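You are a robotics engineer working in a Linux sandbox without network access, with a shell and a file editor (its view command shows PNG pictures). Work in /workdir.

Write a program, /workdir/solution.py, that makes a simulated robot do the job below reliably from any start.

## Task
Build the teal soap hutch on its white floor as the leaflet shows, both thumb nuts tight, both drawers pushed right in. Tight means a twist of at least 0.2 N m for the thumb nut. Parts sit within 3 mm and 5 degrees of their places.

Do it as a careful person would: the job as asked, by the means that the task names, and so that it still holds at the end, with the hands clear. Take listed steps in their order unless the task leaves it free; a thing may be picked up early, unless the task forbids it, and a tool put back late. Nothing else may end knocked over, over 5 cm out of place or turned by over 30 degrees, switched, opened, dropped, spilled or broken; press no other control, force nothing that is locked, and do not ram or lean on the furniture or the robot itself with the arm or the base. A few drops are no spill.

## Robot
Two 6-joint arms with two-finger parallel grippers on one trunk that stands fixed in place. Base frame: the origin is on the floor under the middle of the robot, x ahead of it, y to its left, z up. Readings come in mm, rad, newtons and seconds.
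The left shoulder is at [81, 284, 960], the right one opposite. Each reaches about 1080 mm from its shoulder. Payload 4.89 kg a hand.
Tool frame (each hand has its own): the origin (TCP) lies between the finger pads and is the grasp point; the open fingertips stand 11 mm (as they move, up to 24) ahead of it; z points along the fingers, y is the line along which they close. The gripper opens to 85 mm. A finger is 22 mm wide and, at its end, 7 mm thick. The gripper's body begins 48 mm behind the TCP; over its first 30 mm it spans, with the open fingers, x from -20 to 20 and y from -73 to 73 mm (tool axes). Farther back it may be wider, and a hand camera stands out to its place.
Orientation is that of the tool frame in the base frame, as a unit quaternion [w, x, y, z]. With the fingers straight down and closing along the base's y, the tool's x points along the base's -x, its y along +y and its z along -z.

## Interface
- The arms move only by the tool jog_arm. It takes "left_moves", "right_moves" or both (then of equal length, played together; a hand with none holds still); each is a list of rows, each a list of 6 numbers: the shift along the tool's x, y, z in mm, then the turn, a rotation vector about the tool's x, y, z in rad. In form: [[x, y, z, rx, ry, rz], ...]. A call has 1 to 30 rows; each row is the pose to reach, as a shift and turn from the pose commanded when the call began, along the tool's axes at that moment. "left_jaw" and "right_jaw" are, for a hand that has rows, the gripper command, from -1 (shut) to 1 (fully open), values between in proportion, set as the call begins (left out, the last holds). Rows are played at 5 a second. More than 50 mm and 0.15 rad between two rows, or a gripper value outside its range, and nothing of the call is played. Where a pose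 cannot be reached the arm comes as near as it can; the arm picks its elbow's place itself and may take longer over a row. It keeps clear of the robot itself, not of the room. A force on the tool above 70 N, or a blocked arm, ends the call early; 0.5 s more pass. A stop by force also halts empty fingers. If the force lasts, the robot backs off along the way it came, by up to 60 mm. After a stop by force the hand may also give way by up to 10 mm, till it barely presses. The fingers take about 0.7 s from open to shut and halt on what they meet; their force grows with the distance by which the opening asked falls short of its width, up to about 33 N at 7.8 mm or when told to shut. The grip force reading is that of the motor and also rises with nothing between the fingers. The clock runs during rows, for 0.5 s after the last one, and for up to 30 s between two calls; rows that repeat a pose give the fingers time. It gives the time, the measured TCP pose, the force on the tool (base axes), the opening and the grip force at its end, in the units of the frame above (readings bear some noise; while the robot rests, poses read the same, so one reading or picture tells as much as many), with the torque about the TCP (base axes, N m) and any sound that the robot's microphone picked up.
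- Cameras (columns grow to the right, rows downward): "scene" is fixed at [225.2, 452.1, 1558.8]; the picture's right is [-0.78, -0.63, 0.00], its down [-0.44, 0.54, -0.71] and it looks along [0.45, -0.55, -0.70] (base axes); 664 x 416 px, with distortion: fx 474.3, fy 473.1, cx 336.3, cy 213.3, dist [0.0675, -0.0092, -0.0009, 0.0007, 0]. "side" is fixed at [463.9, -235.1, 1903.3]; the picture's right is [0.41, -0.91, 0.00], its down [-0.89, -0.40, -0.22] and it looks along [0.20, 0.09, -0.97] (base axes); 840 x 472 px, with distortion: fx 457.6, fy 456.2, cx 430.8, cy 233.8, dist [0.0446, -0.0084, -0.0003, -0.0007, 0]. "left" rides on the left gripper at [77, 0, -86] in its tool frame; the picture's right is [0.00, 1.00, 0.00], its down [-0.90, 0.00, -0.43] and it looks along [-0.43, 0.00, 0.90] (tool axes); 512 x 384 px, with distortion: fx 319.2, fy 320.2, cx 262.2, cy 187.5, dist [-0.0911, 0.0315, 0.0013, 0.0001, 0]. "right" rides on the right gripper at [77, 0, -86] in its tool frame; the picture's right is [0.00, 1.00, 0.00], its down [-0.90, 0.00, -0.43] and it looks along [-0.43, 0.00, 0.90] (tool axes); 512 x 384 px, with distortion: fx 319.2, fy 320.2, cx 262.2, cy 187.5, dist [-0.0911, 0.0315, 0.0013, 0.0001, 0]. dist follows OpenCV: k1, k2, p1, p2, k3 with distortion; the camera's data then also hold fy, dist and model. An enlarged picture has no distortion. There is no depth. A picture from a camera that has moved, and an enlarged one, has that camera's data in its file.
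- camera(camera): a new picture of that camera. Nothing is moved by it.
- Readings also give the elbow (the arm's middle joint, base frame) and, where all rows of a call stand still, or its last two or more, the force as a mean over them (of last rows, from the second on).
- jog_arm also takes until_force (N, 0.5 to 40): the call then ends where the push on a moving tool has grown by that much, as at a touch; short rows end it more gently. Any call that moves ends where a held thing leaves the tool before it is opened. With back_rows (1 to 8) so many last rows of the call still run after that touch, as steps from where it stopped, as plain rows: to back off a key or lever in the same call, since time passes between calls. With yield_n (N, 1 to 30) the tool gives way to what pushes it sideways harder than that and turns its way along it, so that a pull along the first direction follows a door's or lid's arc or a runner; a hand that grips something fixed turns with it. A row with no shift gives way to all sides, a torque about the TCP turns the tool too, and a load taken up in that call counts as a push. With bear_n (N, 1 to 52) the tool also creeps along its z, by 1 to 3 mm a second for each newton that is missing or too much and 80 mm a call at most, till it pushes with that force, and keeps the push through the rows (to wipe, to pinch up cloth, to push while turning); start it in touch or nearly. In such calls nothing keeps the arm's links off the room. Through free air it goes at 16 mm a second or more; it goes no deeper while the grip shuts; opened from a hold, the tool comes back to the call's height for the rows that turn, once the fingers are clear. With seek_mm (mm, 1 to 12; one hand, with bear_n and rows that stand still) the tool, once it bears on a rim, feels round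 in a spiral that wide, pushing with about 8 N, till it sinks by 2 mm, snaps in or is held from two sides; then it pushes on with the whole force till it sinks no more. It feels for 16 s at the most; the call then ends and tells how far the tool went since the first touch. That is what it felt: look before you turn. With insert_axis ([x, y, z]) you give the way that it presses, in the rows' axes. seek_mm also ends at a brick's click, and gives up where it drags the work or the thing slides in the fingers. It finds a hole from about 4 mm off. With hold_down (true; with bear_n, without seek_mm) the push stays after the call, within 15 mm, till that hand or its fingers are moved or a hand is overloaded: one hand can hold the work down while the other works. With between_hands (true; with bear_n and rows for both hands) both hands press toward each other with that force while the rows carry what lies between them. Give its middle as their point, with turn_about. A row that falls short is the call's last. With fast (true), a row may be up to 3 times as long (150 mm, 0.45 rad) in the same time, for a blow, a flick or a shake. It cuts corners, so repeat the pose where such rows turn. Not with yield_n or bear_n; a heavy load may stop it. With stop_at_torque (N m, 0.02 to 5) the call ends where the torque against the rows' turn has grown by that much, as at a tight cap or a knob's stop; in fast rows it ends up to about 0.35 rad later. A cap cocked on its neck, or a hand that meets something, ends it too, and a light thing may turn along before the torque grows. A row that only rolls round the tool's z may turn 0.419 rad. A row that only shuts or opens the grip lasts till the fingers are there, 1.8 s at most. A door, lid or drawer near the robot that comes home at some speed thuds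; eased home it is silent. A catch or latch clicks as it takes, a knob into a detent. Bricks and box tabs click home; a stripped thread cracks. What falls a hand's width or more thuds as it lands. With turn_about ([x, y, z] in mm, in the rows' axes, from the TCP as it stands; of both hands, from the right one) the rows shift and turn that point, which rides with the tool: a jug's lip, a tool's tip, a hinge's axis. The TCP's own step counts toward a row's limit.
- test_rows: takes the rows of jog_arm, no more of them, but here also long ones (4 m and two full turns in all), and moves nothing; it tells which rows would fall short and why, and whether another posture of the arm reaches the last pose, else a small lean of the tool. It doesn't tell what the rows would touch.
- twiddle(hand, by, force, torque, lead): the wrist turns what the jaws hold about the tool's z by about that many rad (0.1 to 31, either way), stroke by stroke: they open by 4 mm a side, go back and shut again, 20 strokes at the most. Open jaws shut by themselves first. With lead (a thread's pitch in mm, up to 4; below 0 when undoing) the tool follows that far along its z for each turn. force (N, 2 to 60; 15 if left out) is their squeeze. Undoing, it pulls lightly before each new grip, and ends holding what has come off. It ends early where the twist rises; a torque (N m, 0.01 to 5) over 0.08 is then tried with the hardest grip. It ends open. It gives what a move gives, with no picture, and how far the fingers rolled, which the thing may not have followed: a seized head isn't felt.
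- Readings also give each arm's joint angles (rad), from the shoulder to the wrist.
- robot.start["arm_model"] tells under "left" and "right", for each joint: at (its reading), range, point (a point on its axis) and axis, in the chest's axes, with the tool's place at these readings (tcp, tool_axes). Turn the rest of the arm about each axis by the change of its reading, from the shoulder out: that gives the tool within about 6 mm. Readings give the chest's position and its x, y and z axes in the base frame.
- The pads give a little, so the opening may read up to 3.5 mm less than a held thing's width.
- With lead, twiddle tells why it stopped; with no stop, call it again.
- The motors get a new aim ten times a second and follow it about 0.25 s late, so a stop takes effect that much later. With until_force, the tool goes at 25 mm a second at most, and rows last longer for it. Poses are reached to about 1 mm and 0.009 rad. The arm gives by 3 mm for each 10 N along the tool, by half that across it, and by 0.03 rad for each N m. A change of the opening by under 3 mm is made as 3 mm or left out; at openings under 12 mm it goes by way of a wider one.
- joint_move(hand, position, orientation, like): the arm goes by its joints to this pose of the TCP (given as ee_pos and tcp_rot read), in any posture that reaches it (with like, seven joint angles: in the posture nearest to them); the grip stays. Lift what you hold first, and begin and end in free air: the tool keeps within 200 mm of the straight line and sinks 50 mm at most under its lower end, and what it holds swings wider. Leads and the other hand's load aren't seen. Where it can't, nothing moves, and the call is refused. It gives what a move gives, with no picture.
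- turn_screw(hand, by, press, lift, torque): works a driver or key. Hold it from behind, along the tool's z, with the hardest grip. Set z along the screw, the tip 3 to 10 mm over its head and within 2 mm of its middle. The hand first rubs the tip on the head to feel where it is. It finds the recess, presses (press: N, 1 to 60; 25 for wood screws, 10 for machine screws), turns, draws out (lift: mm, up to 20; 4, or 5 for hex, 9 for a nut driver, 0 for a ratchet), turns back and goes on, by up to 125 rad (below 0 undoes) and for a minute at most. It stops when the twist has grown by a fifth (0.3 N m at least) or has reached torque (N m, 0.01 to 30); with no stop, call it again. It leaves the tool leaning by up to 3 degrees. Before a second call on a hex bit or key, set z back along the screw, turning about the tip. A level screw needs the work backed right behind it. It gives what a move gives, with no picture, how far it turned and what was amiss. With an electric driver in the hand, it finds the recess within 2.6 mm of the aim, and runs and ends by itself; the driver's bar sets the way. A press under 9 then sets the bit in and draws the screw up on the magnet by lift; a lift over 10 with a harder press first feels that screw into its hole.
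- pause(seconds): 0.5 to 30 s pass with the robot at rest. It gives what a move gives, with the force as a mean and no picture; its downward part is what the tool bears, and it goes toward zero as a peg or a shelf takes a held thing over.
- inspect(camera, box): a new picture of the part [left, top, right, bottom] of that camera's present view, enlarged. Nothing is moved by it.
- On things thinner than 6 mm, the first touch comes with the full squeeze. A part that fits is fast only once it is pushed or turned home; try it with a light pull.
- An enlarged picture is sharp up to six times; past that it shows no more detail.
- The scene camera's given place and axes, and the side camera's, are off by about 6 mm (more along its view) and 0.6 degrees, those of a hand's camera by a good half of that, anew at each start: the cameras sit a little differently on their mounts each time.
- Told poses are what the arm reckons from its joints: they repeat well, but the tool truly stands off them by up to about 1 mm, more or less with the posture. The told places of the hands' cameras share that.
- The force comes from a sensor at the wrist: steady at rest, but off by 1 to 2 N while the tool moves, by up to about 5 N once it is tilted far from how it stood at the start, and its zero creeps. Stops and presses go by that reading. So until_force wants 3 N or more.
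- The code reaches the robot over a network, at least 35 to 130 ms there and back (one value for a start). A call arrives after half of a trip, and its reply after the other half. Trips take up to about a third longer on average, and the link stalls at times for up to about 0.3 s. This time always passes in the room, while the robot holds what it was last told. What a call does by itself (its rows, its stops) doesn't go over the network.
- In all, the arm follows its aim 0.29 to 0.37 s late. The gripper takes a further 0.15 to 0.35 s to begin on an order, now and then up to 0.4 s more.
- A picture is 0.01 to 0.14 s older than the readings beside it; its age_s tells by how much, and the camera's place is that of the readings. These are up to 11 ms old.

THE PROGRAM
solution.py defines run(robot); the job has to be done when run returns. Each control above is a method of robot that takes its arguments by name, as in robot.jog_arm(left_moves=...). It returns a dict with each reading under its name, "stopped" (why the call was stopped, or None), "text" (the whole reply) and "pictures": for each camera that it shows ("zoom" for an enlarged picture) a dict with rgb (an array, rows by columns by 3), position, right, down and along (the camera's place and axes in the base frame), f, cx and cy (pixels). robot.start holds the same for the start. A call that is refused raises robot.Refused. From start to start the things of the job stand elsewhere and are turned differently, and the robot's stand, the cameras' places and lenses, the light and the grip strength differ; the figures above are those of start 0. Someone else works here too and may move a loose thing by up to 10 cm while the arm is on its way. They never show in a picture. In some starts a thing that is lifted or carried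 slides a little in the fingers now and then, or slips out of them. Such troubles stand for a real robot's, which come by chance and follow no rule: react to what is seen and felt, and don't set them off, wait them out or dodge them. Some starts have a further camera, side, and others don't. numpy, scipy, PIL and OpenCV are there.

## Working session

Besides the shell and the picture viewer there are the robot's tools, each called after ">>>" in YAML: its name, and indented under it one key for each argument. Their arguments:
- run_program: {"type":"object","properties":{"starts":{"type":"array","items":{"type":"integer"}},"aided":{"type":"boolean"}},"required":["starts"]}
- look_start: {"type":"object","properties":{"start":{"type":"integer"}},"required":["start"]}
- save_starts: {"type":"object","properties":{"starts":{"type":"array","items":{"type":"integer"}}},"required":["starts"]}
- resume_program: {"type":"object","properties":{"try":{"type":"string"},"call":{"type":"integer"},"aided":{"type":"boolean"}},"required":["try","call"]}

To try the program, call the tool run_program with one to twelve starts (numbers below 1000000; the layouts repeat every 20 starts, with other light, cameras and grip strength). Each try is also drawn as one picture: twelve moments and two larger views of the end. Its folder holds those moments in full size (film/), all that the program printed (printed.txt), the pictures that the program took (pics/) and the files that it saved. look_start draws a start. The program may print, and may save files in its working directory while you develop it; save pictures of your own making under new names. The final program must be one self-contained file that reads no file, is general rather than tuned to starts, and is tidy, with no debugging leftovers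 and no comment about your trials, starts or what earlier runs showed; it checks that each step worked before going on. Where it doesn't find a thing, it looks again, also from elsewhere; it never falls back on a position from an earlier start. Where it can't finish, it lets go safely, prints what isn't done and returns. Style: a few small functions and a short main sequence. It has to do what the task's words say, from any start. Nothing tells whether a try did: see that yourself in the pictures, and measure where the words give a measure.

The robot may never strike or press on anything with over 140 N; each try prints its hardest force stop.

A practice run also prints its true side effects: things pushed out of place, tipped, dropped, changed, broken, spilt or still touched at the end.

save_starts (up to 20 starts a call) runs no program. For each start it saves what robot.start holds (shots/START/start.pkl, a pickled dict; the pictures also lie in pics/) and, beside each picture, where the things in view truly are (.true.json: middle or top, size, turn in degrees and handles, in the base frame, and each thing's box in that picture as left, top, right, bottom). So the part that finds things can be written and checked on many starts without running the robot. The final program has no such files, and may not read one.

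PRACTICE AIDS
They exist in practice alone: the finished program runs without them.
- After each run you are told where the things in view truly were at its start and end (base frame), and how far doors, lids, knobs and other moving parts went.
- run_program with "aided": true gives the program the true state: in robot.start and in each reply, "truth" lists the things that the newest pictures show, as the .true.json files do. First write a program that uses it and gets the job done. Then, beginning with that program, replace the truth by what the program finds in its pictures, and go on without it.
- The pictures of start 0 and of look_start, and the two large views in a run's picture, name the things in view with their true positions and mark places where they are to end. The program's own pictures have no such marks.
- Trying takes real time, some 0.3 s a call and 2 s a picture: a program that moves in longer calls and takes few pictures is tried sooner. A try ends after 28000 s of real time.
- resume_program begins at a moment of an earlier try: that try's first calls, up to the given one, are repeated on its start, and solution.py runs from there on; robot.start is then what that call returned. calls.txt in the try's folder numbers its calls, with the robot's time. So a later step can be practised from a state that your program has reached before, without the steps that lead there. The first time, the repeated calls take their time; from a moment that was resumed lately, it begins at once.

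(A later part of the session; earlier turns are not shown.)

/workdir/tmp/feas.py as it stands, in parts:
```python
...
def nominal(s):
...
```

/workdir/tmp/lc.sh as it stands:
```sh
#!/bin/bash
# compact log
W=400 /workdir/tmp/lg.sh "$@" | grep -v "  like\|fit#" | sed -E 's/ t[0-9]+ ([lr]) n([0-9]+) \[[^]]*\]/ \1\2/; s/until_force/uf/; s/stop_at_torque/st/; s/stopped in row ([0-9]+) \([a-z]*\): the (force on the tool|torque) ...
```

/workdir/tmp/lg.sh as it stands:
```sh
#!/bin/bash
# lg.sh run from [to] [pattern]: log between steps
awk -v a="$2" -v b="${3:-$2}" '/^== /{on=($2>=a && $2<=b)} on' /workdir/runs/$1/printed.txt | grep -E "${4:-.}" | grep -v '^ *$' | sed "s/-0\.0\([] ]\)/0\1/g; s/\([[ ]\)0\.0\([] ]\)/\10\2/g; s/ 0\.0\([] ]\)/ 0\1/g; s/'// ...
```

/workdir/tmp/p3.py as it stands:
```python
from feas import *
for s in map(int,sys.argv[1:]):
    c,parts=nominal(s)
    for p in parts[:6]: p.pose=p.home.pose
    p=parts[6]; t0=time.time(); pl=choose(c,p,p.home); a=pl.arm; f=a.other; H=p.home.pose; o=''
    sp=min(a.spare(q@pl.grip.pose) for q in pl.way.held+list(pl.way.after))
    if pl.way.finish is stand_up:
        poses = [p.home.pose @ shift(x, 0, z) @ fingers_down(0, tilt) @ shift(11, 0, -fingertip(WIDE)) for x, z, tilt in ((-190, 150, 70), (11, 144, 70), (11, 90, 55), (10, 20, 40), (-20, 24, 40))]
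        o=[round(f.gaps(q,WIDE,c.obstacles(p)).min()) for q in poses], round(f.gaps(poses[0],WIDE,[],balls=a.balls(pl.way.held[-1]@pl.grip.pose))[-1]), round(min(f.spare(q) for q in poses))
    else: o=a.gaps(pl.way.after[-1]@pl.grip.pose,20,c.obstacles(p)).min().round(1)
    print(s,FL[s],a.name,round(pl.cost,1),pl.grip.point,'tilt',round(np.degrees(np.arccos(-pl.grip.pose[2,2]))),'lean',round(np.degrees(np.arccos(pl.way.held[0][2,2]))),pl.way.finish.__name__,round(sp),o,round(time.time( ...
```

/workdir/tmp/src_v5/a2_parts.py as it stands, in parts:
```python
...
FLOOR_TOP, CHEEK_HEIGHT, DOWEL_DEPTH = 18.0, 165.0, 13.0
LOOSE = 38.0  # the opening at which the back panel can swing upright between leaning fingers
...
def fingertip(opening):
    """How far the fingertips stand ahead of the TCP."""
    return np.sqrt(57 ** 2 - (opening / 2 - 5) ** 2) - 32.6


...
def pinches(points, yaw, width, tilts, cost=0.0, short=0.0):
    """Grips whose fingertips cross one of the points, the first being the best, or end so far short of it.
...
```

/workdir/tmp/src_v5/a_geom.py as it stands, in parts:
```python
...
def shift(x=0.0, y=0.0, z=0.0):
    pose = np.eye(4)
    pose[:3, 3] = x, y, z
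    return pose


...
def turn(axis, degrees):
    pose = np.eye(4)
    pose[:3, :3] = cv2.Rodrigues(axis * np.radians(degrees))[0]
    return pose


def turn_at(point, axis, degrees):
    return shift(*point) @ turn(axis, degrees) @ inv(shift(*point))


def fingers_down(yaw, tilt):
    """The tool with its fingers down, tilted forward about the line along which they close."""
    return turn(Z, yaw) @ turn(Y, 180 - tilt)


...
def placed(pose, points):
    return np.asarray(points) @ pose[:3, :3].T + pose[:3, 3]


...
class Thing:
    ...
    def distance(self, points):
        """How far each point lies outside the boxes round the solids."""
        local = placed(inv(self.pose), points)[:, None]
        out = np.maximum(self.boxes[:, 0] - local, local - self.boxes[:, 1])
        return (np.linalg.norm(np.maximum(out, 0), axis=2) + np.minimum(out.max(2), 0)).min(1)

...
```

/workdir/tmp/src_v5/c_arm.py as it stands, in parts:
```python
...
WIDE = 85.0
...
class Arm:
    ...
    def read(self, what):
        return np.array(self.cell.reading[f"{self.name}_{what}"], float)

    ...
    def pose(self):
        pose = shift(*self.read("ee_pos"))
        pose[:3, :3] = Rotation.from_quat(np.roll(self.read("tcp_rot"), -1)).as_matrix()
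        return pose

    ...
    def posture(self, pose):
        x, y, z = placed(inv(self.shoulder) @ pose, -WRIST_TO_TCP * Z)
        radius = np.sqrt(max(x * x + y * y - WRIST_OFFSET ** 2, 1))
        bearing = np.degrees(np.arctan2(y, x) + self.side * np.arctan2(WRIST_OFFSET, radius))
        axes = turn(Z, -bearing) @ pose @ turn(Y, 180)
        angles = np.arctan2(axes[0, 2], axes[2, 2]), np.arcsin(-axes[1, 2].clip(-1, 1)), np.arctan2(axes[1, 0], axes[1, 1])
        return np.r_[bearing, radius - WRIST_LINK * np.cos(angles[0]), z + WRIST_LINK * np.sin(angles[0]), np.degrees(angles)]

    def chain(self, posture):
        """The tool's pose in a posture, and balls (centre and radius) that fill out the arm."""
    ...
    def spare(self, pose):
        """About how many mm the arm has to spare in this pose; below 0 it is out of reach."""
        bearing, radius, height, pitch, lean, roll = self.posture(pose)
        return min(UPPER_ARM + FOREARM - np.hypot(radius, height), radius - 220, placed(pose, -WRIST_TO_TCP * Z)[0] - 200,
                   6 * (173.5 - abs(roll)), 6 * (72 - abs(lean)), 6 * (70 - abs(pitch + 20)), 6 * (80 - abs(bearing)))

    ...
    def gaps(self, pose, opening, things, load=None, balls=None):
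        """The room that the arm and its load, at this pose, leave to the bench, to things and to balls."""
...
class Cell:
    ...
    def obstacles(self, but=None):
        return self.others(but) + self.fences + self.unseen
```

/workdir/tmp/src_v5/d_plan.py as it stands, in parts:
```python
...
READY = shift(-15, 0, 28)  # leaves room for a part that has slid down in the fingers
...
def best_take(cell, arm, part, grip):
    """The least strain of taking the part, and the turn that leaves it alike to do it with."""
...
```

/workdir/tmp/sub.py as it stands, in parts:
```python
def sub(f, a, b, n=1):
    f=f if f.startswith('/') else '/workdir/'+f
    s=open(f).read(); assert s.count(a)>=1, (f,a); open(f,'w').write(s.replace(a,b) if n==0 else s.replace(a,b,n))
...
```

```bash
cd /workdir/tmp; cat lib.py | head -20; cat > p5.py <<'E'
from feas import *
c,parts=nominal(12)
for p in parts[:6]: p.pose=p.home.pose
p=parts[6]; L,R_=c.arms; H=p.home.pose
def leaning(lean): return [shift(x, 0, CHEEK_HEIGHT + z) @ turn_at(-3 * X, Y, -lean) for x, z in ((2, 8), (2, -2), (-1, -3.5))]
def pushed(lean,grip,extra=15):
    tilts = turn(Y, -lean), turn_at(grip.point, Y, -lean - extra)
    return [shift(z=CHEEK_HEIGHT - 3) @ tilt @ shift((LOOSE - grip.width) / 2) for tilt in tilts]
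res=[]
for y in range(-100,101,20):
  for g in pinches([(0,y,126),(0,y,112)],90,6,range(-80,81,10)):
    ct,take=best_take(c,L,p,g)
    for lean in (18,24,30,36):
      for al in [a for a in p.alike if a[2,2]>0]:
        P=[H@q@al@g.pose for q in leaning(lean)]
        gg=g._replace(point=placed(al,g.point))
        A=[H@q@al@g.pose for q in pushed(lean,gg)]
        res.append((round(min(L.spare(q) for q in P+A)),round(min(L.spare(q) for q in P)),round(L.spare(READY@P[0])),lean,gg.point.round().tolist(),round(np.degrees(np.arccos(-g.pose[2,2]))),round(ct,1)))
for lean in (18,24,30,36):
    for r in sorted([r for r in res if r[3]==lean and r[-1]<99],reverse=True)[:4]: print(r)
print('yawed support')
for y in (0,30):
  for yaw in (0,-10,-20,-30):
    for z,tilt in ((144,70),(144,85),(90,55),(90,70),(60,55),(20,40),(20,55)):
        q=H@shift(11,y,z)@fingers_down(yaw,tilt)@shift(11,0,-fingertip(WIDE))
        print((y,yaw,z,tilt),round(L.spare(q)),round(L.gaps(q,WIDE,c.obstacles(p)).min()),end=' | ')
    print()
E
python p5.py
```

```text
import glob,pickle,time,json,sys
for f in sorted(glob.glob('/workdir/src/[a-y]_*.py')+glob.glob('/workdir/src/[a-y][0-9]_*.py'),key=lambda f:f.replace('_','0')): exec(compile(open(f).read(),f,'exec'))
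np.set_printoptions(precision=1,suppress=True,linewidth=170)
def layout(s):
    T={}
    for f in glob.glob(f'/workdir/shots/{s}/**/*.true.json',recursive=True):
        for t in json.load(open(f))['things']: T[(t['name'],tuple(t['centre']))]=t
    return list(T.values())
FL={}
for ss,f in (((0,1,4,9,13),(850,-130)),((2,3,6,8,10,11,15),(850,-80)),((5,7,14,19),(850,-280)),((12,),(900,-180)),((16,17),(900,-80)),((18,),(900,-130))):
    for s in ss: FL[s]=f
(-1, 10, 16, 18, [0.0, 100.0, 126.0], 50, np.float64(0.6))
(-1, 10, 16, 18, [0.0, 100.0, 126.0], 50, np.float64(0.6))
(-1, 10, 16, 18, [0.0, 100.0, 112.0], 50, np.float64(0.6))
(-1, 10, 16, 18, [0.0, 100.0, 112.0], 50, np.float64(0.6))
(16, 29, 34, 24, [0.0, 100.0, 112.0], 40, np.float64(0.6))
(16, 29, 34, 24, [0.0, 100.0, 112.0], 40, np.float64(0.6))
(13, 36, 42, 24, [0.0, 100.0, 112.0], 50, np.float64(0.6))
(13, 36, 42, 24, [0.0, 100.0, 112.0], 50, np.float64(0.6))
(29, 56, 62, 30, [0.0, 100.0, 112.0], 40, np.float64(0.6))
(29, 56, 62, 30, [0.0, 100.0, 112.0], 40, np.float64(0.6))
(27, 47, 51, 30, [0.0, 100.0, 112.0], 30, np.float64(0.7))
(27, 47, 51, 30, [0.0, 100.0, 112.0], 30, np.float64(0.7))
(40, 82, 88, 36, [0.0, 100.0, 112.0], 40, np.float64(0.6))
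(40, 82, 88, 36, [0.0, 100.0, 112.0], 40, np.float64(0.6))
(40, 75, 80, 36, [0.0, 100.0, 112.0], 30, np.float64(0.7))
(40, 75, 80, 36, [0.0, 100.0, 112.0], 30, np.float64(0.7))
yawed support
(0, 0, 144, 70) -46 -14 | (0, 0, 144, 85) -76 -43 | (0, 0, 90, 55) -42 6 | (0, 0, 90, 70) -53 -27 | (0, 0, 60, 55) -45 -17 | (0, 0, 20, 40) -58 -1 | (0, 0, 20, 55) -49 -23 | 
(0, -10, 144, 70) -26 1 | (0, -10, 144, 85) -51 -22 | (0, -10, 90, 55) -25 12 | (0, -10, 90, 70) -32 -6 | (0, -10, 60, 55) -28 -5 | (0, -10, 20, 40) -45 3 | (0, -10, 20, 55) -33 -8 | 
(0, -20, 144, 70) -11 12 | (0, -20, 144, 85) -35 -12 | (0, -20, 90, 55) -13 19 | (0, -20, 90, 70) -18 6 | (0, -20, 60, 55) -16 4 | (0, -20, 20, 40) -35 2 | (0, -20, 20, 55) -21 -8 | 
(0, -30, 144, 70) -4 12 | (0, -30, 144, 85) -27 -13 | (0, -30, 90, 55) -7 7 | (0, -30, 90, 70) -10 3 | (0, -30, 60, 55) -10 2 | (0, -30, 20, 40) -31 3 | (0, -30, 20, 55) -15 -8 | 
(30, 0, 144, 70) -27 0 | (30, 0, 144, 85) -56 -28 | (30, 0, 90, 55) -24 15 | (30, 0, 90, 70) -34 -8 | (30, 0, 60, 55) -26 -3 | (30, 0, 20, 40) -40 6 | (30, 0, 20, 55) -31 -8 | 
(30, -10, 144, 70) -7 9 | (30, -10, 144, 85) -33 -11 | (30, -10, 90, 55) -7 10 | (30, -10, 90, 70) -14 7 | (30, -10, 60, 55) -10 7 | (30, -10, 20, 40) -27 4 | (30, -10, 20, 55) -15 -8 | 
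(30, -20, 144, 70) 7 -5 | (30, -20, 144, 85) -17 -12 | (30, -20, 90, 55) 4 -3 | (30, -20, 90, 70) 0 -4 | (30, -20, 60, 55) 1 -3 | (30, -20, 20, 40) -18 -1 | (30, -20, 20, 55) -4 -8 | 
(30, -30, 144, 70) 13 -16 | (30, -30, 144, 85) -11 -23 | (30, -30, 90, 55) 10 -15 | (30, -30, 90, 70) 6 -20 | (30, -30, 60, 55) 7 -23 | (30, -30, 20, 40) -14 -16 | (30, -30, 20, 55) 2 -25 | 
```

```bash
cd /workdir/tmp; cat > p5.py <<'E'
from feas import *
def leaning(lean): return [shift(x, 0, CHEEK_HEIGHT + z) @ turn_at(-3 * X, Y, -lean) for x, z in ((2, 8), (2, -2), (-1, -3.5))]
def pushed(lean,grip,extra=15):
    tilts = turn(Y, -lean), turn_at(grip.point, Y, -lean - extra)
    return [shift(z=CHEEK_HEIGHT - 3) @ tilt @ shift((LOOSE - grip.width) / 2) for tilt in tilts]
c,parts=nominal(12)
for p in parts[:6]: p.pose=p.home.pose
p=parts[6]; L,R_=c.arms; H=p.home.pose
res=[]
for y in (-80,-70,-60,-40,40,60,70,80):
  for g in pinches([(0,y,126),(0,y,112)],90,6,range(-70,71,10)):
    ct,take=best_take(c,L,p,g)
    for lean in (24,27,30,33,36):
      for al in [a for a in p.alike if a[2,2]>0]:
        P=[H@q@al@g.pose for q in leaning(lean)]
        gg=g._replace(point=placed(al,g.point))
        A=[H@q@al@g.pose for q in pushed(lean,gg)]
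        res.append((round(min(L.spare(q) for q in P+A)),round(min(L.spare(q) for q in P)),round(L.spare(READY@P[0])),lean,gg.point.round().tolist(),round(np.degrees(np.arccos(-g.pose[2,2]))),round(ct,1)))
for y in (40,60,70,80):
  for z in (126,112):
    print(y,z,[(r[3],r[0],r[1],r[5]) for r in [max([r for r in res if r[3]==lean and r[-1]<99 and r[4][1:]==[y,z]]) for lean in (24,27,30,33,36)]])
E
python p5.py; cd ..;  grep -h "plan back panel" runs/026*/printed.txt runs/025*/printed.txt | sort | uniq -c | sort -k6 | cut -c1-100; W=170 tmp/lc.sh 026_start97 6 7 | head -34
```

```text
40 126 [(24, -14, 13, 50), (27, -7, 18, 40), (30, -1, 32, 40), (33, 5, 45, 40), (36, 10, 58, 40)]
40 112 [(24, -20, -11, 30), (27, -9, 4, 30), (30, -2, 18, 30), (33, 4, 32, 30), (36, 10, 45, 30)]
60 126 [(24, -5, 13, 40), (27, 2, 28, 40), (30, 8, 41, 40), (33, 14, 55, 40), (36, 19, 68, 40)]
60 112 [(24, -10, -1, 30), (27, 1, 14, 30), (30, 8, 28, 30), (33, 14, 42, 30), (36, 21, 55, 30)]
70 126 [(24, 0, 18, 40), (27, 7, 32, 40), (30, 13, 46, 40), (33, 19, 60, 40), (36, 24, 73, 40)]
70 112 [(24, -6, 4, 30), (27, 5, 18, 30), (30, 13, 33, 30), (33, 19, 47, 30), (36, 25, 60, 30)]
80 126 [(24, 4, 22, 40), (27, 11, 36, 40), (30, 17, 51, 40), (33, 23, 64, 40), (36, 29, 77, 40)]
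80 112 [(24, 5, 28, 50), (27, 11, 40, 50), (30, 17, 38, 30), (33, 24, 52, 30), (36, 30, 65, 30)]
      1  plan back panel: None 7.5s
      1  plan back panel: left cost 11.0 pt [0 -20 126] tilt 40 lean 24 27.9s
      1  plan back panel: right cost 11.5 pt [0 -20 126] tilt 50 lean 9 lower_in 30.2s
      1  plan back panel: right cost 12.7 pt [0 -20 126] tilt 50 lean 9 lower_in 29.3s
      1  plan back panel: right cost 12.9 pt [0 40 136] tilt 60 lean 9 lower_in 11.2s
      1  plan back panel: left cost 13.0 pt [0 20 126] tilt 40 lean 27 13.2s
      1  plan back panel: right cost 13.4 pt [0 40 136] tilt 60 lean 9 lower_in 8.7s
      1  plan back panel: right cost 13.6 pt [0 40 136] tilt 60 lean 9 lower_in 15.7s
      1  plan back panel: right cost 15.0 pt [0 60 126] tilt 50 lean 18 10.0s
      1  plan back panel: left cost 16.3 pt [0 -20 126] tilt 40 lean 18 stand_up 13.7s
      1  plan back panel: left cost 16.3 pt [0 -20 126] tilt 40 lean 18 stand_up 8.9s
      1  plan back panel: left cost 16.3 pt [0 20 126] tilt 40 lean 18 stand_up 18.0s
      1  plan back panel: left cost 16.5 pt [0 -20 126] tilt 40 lean 18 stand_up 20.3s
      1  plan back panel: left cost 17.7 pt [0 60 126] tilt 40 lean 27 21.5s
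      1  plan back panel: left cost 20.3 pt [0 -20 126] tilt 40 lean 27 stand_up 8.8s
      1  plan back panel: left cost 20.4 pt [0 -20 126] tilt 40 lean 27 stand_up 7.6s
      1  plan back panel: right cost 21.8 pt [0 60 126] tilt 50 lean 18 stand_up 7.9s
      1  plan back panel: left cost 24.1 pt [0 -40 126] tilt 40 lean 27 stand_up 16.5s
      1  plan back panel: right cost 5.6 pt [0 0 126] tilt 40 lean 9 48.7s
      1  plan back panel: right cost 5.6 pt [0 0 126] tilt 40 lean 9 56.7s
      1  plan back panel: right cost 5.7 pt [0 0 126] tilt 40 lean 9 53.3s
      1  plan back panel: left cost 9.4 pt [0 -20 126] tilt 40 lean 18 16.3s
      1  plan back panel: left cost 9.5 pt [0 -20 126] tilt 40 lean 18 32.6s
      1  plan back panel: right cost 9.7 pt [0 0 136] tilt 50 lean 9 17.1s
== 6 back panel from call 170
plan back panel: left cost 20.3 pt [0 -20 126] tilt 40 lean 27 stand_up 8.8s
#171 r18 {jaw: 1.0} -> [431.1 -470.5 1159.5] F[-0.1 0.7 -0.1] T[-0.08 -0.03 -0.01] o85.0
#172 l14 {jaw: -0.53} -> [812.0 335.7 950.8] F[-1.3 -1.3 1.9] T[0.17 0.04 0.14] o19.6
#174 l1  -> [827.5 335.2 933.8] F[-1.7 -2.1 1.5] T[0.25 -0.05 0.19] o19.6
#175 l10 {uf: 8} -> [858.2 335.2 896.4] F[-1.5 -1.7 1.9] T[0.19 0.02 0.15] o19.6
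#176 l3 {jaw: -1.0} -> [858.2 335.2 896.5] F[-1.5 -1.6 1.9] T[0.17 0.02 0.15] o5.9
#177 l5  -> [858.7 335.3 941.5] F[-1.8 -1.5 -0.2] T[0.19 -0.04 0.11] o5.9
#178 l24  -> [890.8 -52.7 1094.8] F[-0.1 -0.4 0.1] T[0.19 0.13 0.05] o5.9
#179 r12 {jaw: 1.0} -> [576.3 -180.9 1151.3] F[0.2 2.7 -1.2] T[-0.20 -0.09 -0.26] o85.0
meas#181 back panel held err [1.1 1.5 -0.4] rel [2.1 1.0 -0.5] tilt 27 yaw -90.0 [-14.4 -0.1 200.9 -41.3 0.1 175.0]
#182 l4  -> [905.7 -53.4 1067.9] F[-0.4 -0.1 0.3] T[0.18 0.11 0.04] o5.9
#185 r13 {jaw: 1.0} -> [898.0 -302.7 1138.8] F[0.5 2.3 -0.3] T[-0.22 0.08 -0.06] o85.0
meas#186 back panel held err [-0.3 0.9 0.3] rel [0.6 0.4 0.2] tilt 27 yaw -91.0 [-0.3 -1.0 174.8 -41.8 0.3 174.5]
#187 l2 {uf: 7} -> [906.6 -53.9 1066.3] F[-0.4 -0.3 -0.2] T[0.17 0.09 0.08] o5.9
#188 l9 {uf: 7} -> [907.3 -53.4 1056.6] F[-0.4 -0.3 0.7] T[0.25 0.12 0.07] o5.9
#189 l3 {uf: 7} -> [904.7 -53.3 1055.8] F[1.2 -0.6 1.6] T[0.25 -0.09 -0.02] o5.9
meas#191 back panel held err [-0.4 0.8 -0.5] rel [0.1 0.3 -0.6] tilt 28 yaw -90.0 [0.7 -0.7 163.6 -43.3 0 174.7]
feet [-2.7 -2.9]
#192 r26 {jaw: 1.0} -> [770.6 -79.5 902.0] F[0 2.7 -1.4] T[-0.08 -0.12 -0.32] o85.0
#193 r17  -> [971.3 -80.0 895.4] F[-0.9 3.3 -1.8] T[-0.12 -0.23 -0.40] o85.0
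#194 l3 {jaw: -0.62} -> [904.2 -53.6 1055.1] F[-0.3 -0.7 1.7] T[0.20 0.13 0.03] o16.1
#195 l5 {jaw: -0.11} -> [919.6 -52.4 1062.3] F[-0.9 -0.9 1.0] T[0.15 0.02 0.09] o38.1
#196 l27 {uf: 5} -> [969.4 -52.5 1075.0] F[-1.0 -0.9 1.4] T[0.18 0.04 0.14] o38.1
#197 r16 {uf: 10} -> [970.4 -79.8 845.4] F[-1.6 2.5 -2.8] T[-0.13 -0.13 -0.25] o85.0
#198 r16 {uf: 10} -> [968.9 -79.3 779.0] F[-1.4 2.0 -1.3] T[-0.18 -0.10 -0.09] o85.0  the right forearm leant on something, up to 6 N
#199 r7 {uf: 10} -> [938.7 -79.2 782.9] F[-0.5 1.8 -0.7] T[-0.15 -0.12 -0.15] o85.0  the right forearm leant on something, up to 5 N
#200 r19 {jaw: 1.0} -> [775.4 -195.5 1056.7] F[-0.1 1.8 -0.1] T[-0.18 0.00 -0.12] o85.0
meas#202 back panel free err [-0.8 0.4 -0.1] rel [0.1 -0.1 -0.1] tilt 0 yaw -90.0 [0.3 0 -0.4 0 0 -0.1]
#203 l8 {uf: 5} -> [949.6 -27.2 1098.4] F[-1.0 -0.5 2.2] T[0.25 0.09 0.12] o38.1
meas#205 back panel free err [-1.3 0.4 0.6] rel [-0.4 -0.1 0.6] tilt 0 yaw -90.0 [0 0 0.3 0 -0.1 0.1]
== 7 shelf from call 205
plan shelf: right cost 1.4 pt [0 0 13] tilt 20 lean 13 set_down 0.2s
#206 l26 {jaw: 1.0} -> [430.2 470.5 1159.7] F[-0.1 -1.2 -0.9] T[0.19 -0.04 0.03] o84.7
```

```bash
cd /workdir; grep -l "leant" runs/02[3-6]*/printed.txt; grep -H "leant" runs/02[3-6]*/printed.txt | sed -E 's/printed.txt: +//; s/n[0-9]+ \[[^]]*\]//; s/F\[.*g[0-9]+//' | cut -c1-170 | head -20; cd tmp; python p3.py 16 18 2
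```

```text
runs/026_start82/printed.txt
runs/026_start83/printed.txt
runs/026_start86/printed.txt
runs/026_start96/printed.txt
runs/026_start97/printed.txt
runs/026_start82/#198 t468 r  {'until_force': 10} -> [916.7 -81.2 779.4]   the right forearm leant on something, up to 12 N
runs/026_start82/#199 t471 r  {'until_force': 10} -> [886.6 -81.2 783.2]   the right forearm leant on something, up to 12 N
runs/026_start83/#337 t664 r  {'until_force': 10} -> [917.4 -79.1 779.8]   the right forearm leant on something, up to 15 N
runs/026_start83/#338 t666 r  {'until_force': 10} -> [887.4 -80.0 783.3]   the right forearm leant on something, up to 15 N
runs/026_start86/#239 t535 r  {'until_force': 10} -> [917.8 -80.3 780.0]   the right forearm leant on something, up to 27 N
runs/026_start86/#240 t537 r  {'until_force': 10} -> [889.5 -81.2 782.5]   the right forearm leant on something, up to 27 N
runs/026_start96/#198 t460 r  {'until_force': 10} -> [969.6 -80.1 780.1]   the right forearm leant on something, up to 15 N
runs/026_start96/#199 t462 r  {'until_force': 10} -> [940.3 -81.0 783.3]   the right forearm leant on something, up to 15 N
runs/026_start97/#198 t472 r  {'until_force': 10} -> [968.9 -79.3 779.0]   the right forearm leant on something, up to 6 N
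runs/026_start97/#199 t474 r  {'until_force': 10} -> [938.7 -79.2 782.9]   the right forearm leant on something, up to 5 N
16 (900, -80) left 20.2 [  0. -20. 126.] tilt 40 lean 27 stand_up 27 ([82, 19, 26, 6, 10], 72, 77) 8
18 (900, -130) left 24.5 [  0. -60. 126.] tilt 40 lean 27 stand_up 23 ([82, 28, 34, 6, 10], 82, 96) 7
2 (850, -80) left 16.4 [  0. -20. 126.] tilt 40 lean 18 stand_up 41 ([82, 16, 25, 6, 10], 103, 123) 12
```

```bash
cd /workdir/tmp; cat > p6.py <<'E'
from feas import *
for s in (6,2,16,18):
    c,parts=nominal(s)
    for p in parts[:7]: p.pose=p.home.pose
    p=parts[6]; a=c.arms[1]
    for x, z, tilt in ((11, 90, 55), (10, 20, 40), (-20, 24, 40)):
        q=p.home.pose @ shift(x, 0, z) @ fingers_down(0, tilt) @ shift(11, 0, -fingertip(WIDE))
        po=a.posture(q); B=a.chain(po)[1]; o=[]
        for t in c.obstacles(p):
            d=t.distance(B[:,:3])-50
            if d.min()<60: o.append((t.name,int(d.argmin()),round(d.min())))
        cam=placed(q,[77,0,-86]); dc=np.linalg.norm(B[:17,:3]-cam,axis=1)
        print(s,z,po.round(),o,'cam',dc.argmin(),dc.min().round(), 'low',B[:,2].min().round(),B[12,:3].round(),B[16,:3].round())
E
python p6.py; cd ..; grep -B1 -A3 "#239" runs/026_start86/printed.txt | cut -c1-260; ls runs/026_start86/film; grep -n "^2[34][0-9]" runs/026_start86/calls.txt | sed -n 8,13p | cut -c1-200
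```

```text
6 90 [ 17. 673. -57. -54. -14. -10.] [('right cheek', 13, 25)] cam 16 157.0 low 887.0 [ 704. -225.  903.] [ 677. -136.  903.]
6 20 [ 16. 692. -58. -39. -10. -12.] [('floor', 23, 59), ('right cheek', 12, 9)] cam 16 161.0 low 878.0 [ 725. -230.  901.] [ 699. -140.  901.]
6 24 [ 17. 664. -54. -39. -11. -13.] [('right cheek', 13, 33)] cam 16 161.0 low 882.0 [ 697. -231.  906.] [ 670. -141.  906.]
2 90 [ 17. 673. -57. -54. -14. -10.] [('right cheek', 13, 25)] cam 16 157.0 low 887.0 [ 704. -225.  903.] [ 677. -136.  903.]
2 20 [ 16. 692. -58. -39. -10. -12.] [('floor', 23, 59), ('right cheek', 12, 9)] cam 16 161.0 low 878.0 [ 725. -230.  901.] [ 699. -140.  901.]
2 24 [ 17. 664. -54. -39. -11. -13.] [('right cheek', 13, 33)] cam 16 161.0 low 882.0 [ 697. -231.  906.] [ 670. -141.  906.]
16 90 [ 16. 718. -57. -54. -13.  -9.] [('right cheek', 13, 26)] cam 16 158.0 low 887.0 [ 752. -225.  903.] [ 726. -135.  903.]
16 20 [ 15. 738. -59. -39. -10. -12.] [('floor', 23, 59), ('right cheek', 12, 11)] cam 16 161.0 low 878.0 [ 773. -230.  901.] [ 749. -139.  901.]
16 24 [ 16. 710. -55. -39. -10. -12.] [('right cheek', 13, 35)] cam 16 161.0 low 882.0 [ 744. -230.  905.] [ 719. -140.  905.]
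18 90 [ 12. 699. -57. -54. -10.  -7.] [('right cheek', 13, 34)] cam 16 159.0 low 886.0 [ 743. -273.  902.] [ 723. -182.  902.]
18 20 [ 12. 719. -59. -39.  -7.  -9.] [('floor', 23, 59), ('right cheek', 12, 16)] cam 16 161.0 low 878.0 [ 764. -277.  901.] [ 746. -185.  901.]
18 24 [ 12. 690. -55. -39.  -8.  -9.] [('right cheek', 13, 42)] cam 16 161.0 low 882.0 [ 735. -277.  905.] [ 716. -185.  905.]
  #238 t531 r n16 [47.7 0.0 16.0 0.0 15.0 -0.0] {'until_force': 10} -> [920.4 -80.7 844.6] F[-3.3 5.2 -2.7] T[-0.39 -0.45 -0.64] o85.0 g0  
  #239 t535 r n16 [54.9 -0.0 36.8 0.0 15.0 0.0] {'until_force': 10} -> [917.8 -80.3 780.0] F[-2.9 2.9 -2.6] T[-0.35 -0.36 -0.34] o85.0 g0  the right forearm leant on something, up to 27 N
  #240 t537 r n7 [20.4 0.0 -22.3 0.0 0.0 -0.0] {'until_force': 10} -> [889.5 -81.2 782.5] F[-2.4 3.8 -1.5] T[-0.38 -0.46 -0.37] o85.0 g0  the right forearm leant on something, up to 27 N
  #241 t542 r n19 [-49.9 -112.8 -315.9 -18.0 6.4 -24.1] {'right_jaw': 1.0} -> [724.7 -193.8 1056.9] F[-2.2 3.2 -0.4] T[-0.34 -0.31 -0.33] o85.0 g0  
  fit#243 cams [2.42 0.19] [1.38 0.15]
00_0s.png
01_50s.png
02_71s.png
03_135s.png
04_174s.png
05_223s.png
06_265s.png
07_334s.png
08_423s.png
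09_531s.png
10_626s.png
11_773s.png
237:237 526.9 s jog_arm
238:238 530.9 s jog_arm
239:239 535.0 s jog_arm
240:240 537.2 s jog_arm
241:241 542.3 s jog_arm
242:242 542.3 s inspect
```

```bash
cd /workdir; W=170 tmp/lc.sh 026_start83 6 7 | grep -v "jaw: 1.0" | sed -n 7,48p; echo; W=170 tmp/lc.sh 026_start81 6 7 | grep -v "jaw: 1.0" | sed -n 9,32p
```

```text
#178 l5  -> [809.9 334.4 942.2] F[-0.4 1.1 -0.3] T[-0.14 0.09 -0.12] o6.0
#179 l24  -> [862.5 -53.1 1104.5] F[-0.8 0.9 -1.0] T[-0.04 -0.05 0.04] o6.0
meas#182 back panel held err [-2.5 -0.4 0.2] rel [-1.4 -0.7 0.2] tilt 18 yaw -90.0 [-14.8 1.7 203.0 -0.1 -18.2 0.2]
#183 l5  -> [880.2 -55.1 1076.2] F[-0.7 0.5 -0.7] T[0.03 -0.01 0.04] o6.0
meas#187 back panel held err [-1.4 -0.4 0.2] rel [-0.3 -0.7 0.3] tilt 18 yaw -90.0 [3.1 0 174.0 0 -18.1 0.2]
#188 l1 {uf: 7} -> [880.1 -55.1 1076.0] F[-0.7 0.7 -0.8] T[-0.02 -0.04 0.02] o6.0
#189 l9 {uf: 7} -> [879.5 -54.7 1067.5] F[-1.5 0.6 2.2] T[0.04 -0.11 0.08] o6.0
#190 l3 {uf: 7} -> [876.8 -54.7 1066.3] F[-0.2 0.5 3.6] T[0.02 -0.32 -0.01] o6.0
meas#192 back panel held err [-1.3 -0.6 -0.3] rel [-0.2 -0.9 -0.3] tilt 19 yaw -90.0 [2.7 -0.3 165.0 0 -19.1 0.1]
feet [-1. -1.]
#193 l1  -> [878.7 -54.8 1067.1] F[-2.2 0.6 2.9] T[-0.01 -0.10 0.04] o6.0
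#194 l2  -> [879.6 -55.4 1075.8] F[-0.8 0.7 -0.9] T[-0.04 -0.03 0.00] o6.0
#195 l1  -> [880.3 -54.8 1075.7] F[-0.8 0.6 -1.1] T[-0.05 -0.05 0.02] o6.0
#196 l4  -> [864.7 -55.1 1103.6] F[-0.7 0.5 -0.8] T[0.01 0.00 0.03] o6.0
meas#198 back panel held err [-1.3 -0.6 -0.3] rel [-0.2 -0.9 -0.2] tilt 18 yaw -90.0 [-11.5 -0.2 201.6 0.1 -18.3 0.2]
#199 l4  -> [878.5 -54.5 1076.1] F[-1.0 0.7 -1.0] T[-0.02 -0.07 0.06] o6.0
meas#203 back panel held err [-1.5 0.1 0.3] rel [-0.4 -0.2 0.3] tilt 18 yaw -90.0 [2.1 0.6 174.1 0.1 -18.2 0.2]
#204 l1 {uf: 7} -> [878.5 -54.5 1076.2] F[-0.7 0.8 -0.6] T[-0.01 -0.01 0.02] o6.0
#205 l9 {uf: 7} -> [879.0 -54.9 1067.1] F[-1.3 0.5 0.5] T[0.00 -0.07 0.06] o6.0
#206 l3 {uf: 7} -> [876.1 -54.5 1066.0] F[-0.3 0.2 3.6] T[0.03 -0.26 -0.02] o6.0
meas#208 back panel held err [-1.0 0 -0.4] rel [0.1 -0.4 0.2] tilt 19 yaw -90.0 [1.9 0.3 164.9 0.1 -19.1 0.1]
feet [-1.2 -1. ]
#209 l1  -> [878.6 -54.4 1067.1] F[-2.7 0.2 2.4] T[-0.05 -0.04 0.05] o6.0
#210 l2  -> [879.0 -54.2 1075.8] F[-1.0 0.7 -1.0] T[-0.05 -0.08 0.03] o6.0
#211 l1  -> [878.9 -54.3 1076.2] F[-0.9 0.4 -1.2] T[-0.04 -0.09 0.04] o6.0
#212 l4  -> [864.1 -54.4 1103.8] F[-0.9 0.2 -0.9] T[0.03 -0.05 0.04] o6.0
meas#214 back panel held err [-1.5 -0.6 0.3] rel [-0.4 -0.9 0.3] tilt 18 yaw -90.0 [-12.9 0.9 202.1 0.2 -18.2 0.1]
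#215 l5  -> [879.2 -54.9 1075.5] F[-0.8 0.6 -0.8] T[0.01 -0.04 0.04] o6.0
meas#219 back panel held err [-0.9 -0.3 -0.3] rel [0.2 -0.7 -0.3] tilt 18 yaw -90.0 [2.6 0.2 173.5 0.2 -18.1 0.1]
#220 l2 {uf: 7} -> [879.0 -53.8 1076.5] F[-1.0 0.5 -0.8] T[0.01 -0.06 0.06] o6.0
#221 l9 {uf: 7} -> [878.9 -54.0 1067.7] F[-1.8 0.6 2.0] T[0.09 -0.07 0.08] o6.0
#222 l3 {uf: 7} -> [876.6 -53.6 1067.0] F[-0.5 0.2 3.6] T[0.05 -0.34 -0.02] o6.0
meas#224 back panel held err [-1.1 -1.6 -1.3] rel [0 -1.9 -0.3] tilt 19 yaw -90.0 [2.7 -0.9 163.9 -0.4 -19.0 -0.1]
feet [-1.3 -2.9]
#225 l1  -> [878.4 -53.9 1067.4] F[-2.1 0.5 2.4] T[-0.07 -0.12 0.00] o6.0
#226 l2  -> [878.8 -53.9 1076.5] F[-1.1 0.6 -1.3] T[-0.07 -0.09 0.02] o6.0
#227 l1  -> [879.8 -54.6 1076.0] F[-0.9 0.6 -1.3] T[-0.08 -0.08 0.03] o6.0
#228 l4  -> [864.8 -54.5 1103.8] F[-0.7 0.8 -1.2] T[-0.06 -0.06 -0.01] o6.0
meas#230 back panel held err [-1.5 0.2 -0.3] rel [-0.4 -0.1 -0.2] tilt 18 yaw -90.0 [-11.9 0.8 201.6 0.2 -18.2 0.2]
#231 l4  -> [879.1 -54.8 1076.3] F[-0.8 0.6 -0.7] T[-0.01 -0.04 0.04] o6.0
meas#235 back panel held err [-1.2 0.1 0.4] rel [-0.1 -0.2 0.4] tilt 18 yaw -90.0 [2.3 0.8 174.2 0.3 -18.1 0.2]
#236 l1 {uf: 7} -> [879.5 -56.2 1075.7] F[-0.8 0.8 -0.9] T[-0.05 -0.03 0.02] o6.0

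#180 r12  -> [883.8 -185.1 1113.3] F[1.3 -0.6 1.9] T[-0.48 0.15 0.15] o5.9
meas#183 back panel held err [-2.0 0.9 -0.4] rel [0.6 0.1 -0.2] tilt 10 yaw 89.0 [-11.5 -1.6 191.6 -14.1 4.2 179.1]
#184 r4  -> [898.1 -191.8 1092.5] F[1.8 -0.3 1.8] T[-0.50 0.15 0.21] o5.9
meas#188 back panel held err [-2.3 1.2 0] rel [0.4 0.4 0.1] tilt 9 yaw 90.0 [2.4 -0.5 172.9 -14.2 0.1 179.2]
#189 r1 {uf: 7} -> [898.2 -191.6 1092.4] F[1.6 -0.9 1.7] T[-0.46 0.14 0.17] o5.9
#190 r9 {uf: 7} -> [898.5 -191.6 1083.3] F[1.0 -1.1 4.6] T[-0.25 0.12 0.17] o5.9
#191 r3 {uf: 7} -> [895.8 -192.1 1082.1] F[2.4 -0.8 5.0] T[-0.19 -0.04 0.20] o5.9
meas#193 back panel held err [-1.9 0.5 -0.6] rel [0.8 0.2 0.5] tilt 10 yaw 89.0 [2.0 0.8 163.5 -15.6 -1.1 178.9]
feet [-0.3 -3.7]
#194 r1  -> [898.4 -191.6 1083.1] F[0.3 -1.5 3.5] T[-0.17 0.22 0.17] o5.9
#195 r2  -> [898.5 -191.7 1092.6] F[1.5 -1.1 1.7] T[-0.45 0.15 0.16] o5.9
#196 r1  -> [898.6 -191.7 1092.5] F[1.5 -1.0 1.5] T[-0.44 0.13 0.17] o5.9
#197 r4  -> [883.1 -191.9 1120.3] F[1.5 -0.4 1.5] T[-0.46 0.15 0.17] o5.9
meas#199 back panel held err [-1.9 0.2 -1.3] rel [0.8 -0.6 -1.2] tilt 9 yaw 89.0 [-12.1 -0.4 200.6 -14.4 -0.1 179.0]
#200 r4  -> [897.9 -191.5 1093.3] F[1.4 -0.8 2.2] T[-0.53 0.16 0.15] o5.9
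meas#204 back panel held err [-2.2 1.3 -0.7] rel [0.4 0.5 -0.6] tilt 9 yaw 90.0 [2.5 -0.4 173.2 -14.3 0.1 179.1]
#205 r2 {uf: 7} -> [899.3 -192.4 1092.7] F[1.5 -1.0 2.1] T[-0.52 0.14 0.18] o5.9
#206 r9 {uf: 7} -> [899.2 -192.5 1084.1] F[1.5 -1.2 6.2] T[-0.53 0.13 0.20] o5.9
#207 r3 {uf: 7} -> [896.7 -192.9 1083.5] F[2.0 -0.5 7.6] T[-0.38 -0.15 0.16] o5.9
meas#209 back panel held err [-1.0 0.8 -1.3] rel [1.7 -0.1 -0.2] tilt 11 yaw 90.0 [4.2 -0.6 163.8 -15.9 -0.3 179.2]
feet [-1.3 -2.2]
#210 r1  -> [899.2 -192.4 1084.1] F[0.7 -1.5 5.1] T[-0.26 0.17 0.19] o5.9
#211 r2  -> [899.0 -192.6 1092.8] F[1.7 -0.9 1.5] T[-0.45 0.16 0.18] o5.9
#212 r1  -> [898.3 -192.0 1093.4] F[1.7 -1.2 1.6] T[-0.43 0.17 0.19] o5.9
```

```bash
cd /workdir; python - <<'E'
import sys; sys.path.insert(0,'tmp')
print(open('tmp/sub.py').read())
E
cd tmp; time python d2.py
```

```text
def sub(f, a, b, n=1):
    f=f if f.startswith('/') else '/workdir/'+f
    s=open(f).read(); assert s.count(a)>=1, (f,a); open(f,'w').write(s.replace(a,b) if n==0 else s.replace(a,b,n))
def between(f,a,b,new):
    f='/workdir/'+f; s=open(f).read(); i=s.index(a); j=s.index(b,i+1) if b else len(s); open(f,'w').write(s[:i]+new+s[j:])

8 [ 0.  0. 12.] 45 left (np.float64(0.09929988885322238), 'thumb nut', 43)
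8 [ 0.  0. 12.] 45 right (np.float64(0.09929988885322238), 'thumb nut', 148)
8 [ 0.  0. 12.] 45 left (np.float64(0.09929988885322238), 'thumb nut', 273)
8 [ 0.  0. 12.] 45 right (np.float64(0.09929988885322238), 'thumb nut', 256)
8 [ 0.  0. 12.] 45 left (np.float64(0.09929988885322594), 'thumb nut', 43)
8 [ 0.  0. 12.] 45 right (np.float64(0.09929988885322594), 'thumb nut', 148)
8 [ 0.  0. 12.] 45 left (np.float64(0.09929988885322238), 'thumb nut', 273)
8 [ 0.  0. 12.] 45 right (np.float64(0.09929988885322238), 'thumb nut', 256)
35 [0.  0.  0.8] 90 left (np.float64(-4.736240905921562), 'rests', 127)
35 [0.  0.  0.8] 90 right (np.float64(-4.736240905921562), 'rests', 158)
35 [0.  0.  0.8] 90 left (np.float64(-4.736240905921562), 'rests', 127)
35 [0.  0.  0.8] 90 right (np.float64(-4.736240905921562), 'rests', 158)
35 [0.  0.  0.8] 90 left (np.float64(-0.12185449082766553), 'rests', 109)
35 [0.  0.  0.8] 90 right (np.float64(-0.12185449082766553), 'rests', 184)
35 [0.  0.  0.8] 90 left (np.float64(-0.12185449082767263), 'rests', 109)
35 [0.  0.  0.8] 90 right (np.float64(-0.12185449082767263), 'rests', 184)
35 [0.  0.  0.8] 90 left (np.float64(-0.12185449082767263), 'rests', 109)
35 [0.  0.  0.8] 90 right (np.float64(-0.12185449082767263), 'rests', 184)
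35 [0.  0.  0.8] 90 left (np.float64(-0.12185449082767263), 'rests', 109)
35 [0.  0.  0.8] 90 right (np.float64(-0.12185449082767263), 'rests', 184)
(array([ 610.1, -868.5]), array([999., 156.]))
real	0m5.771s
user	0m5.816s
sys	0m0.071s
```

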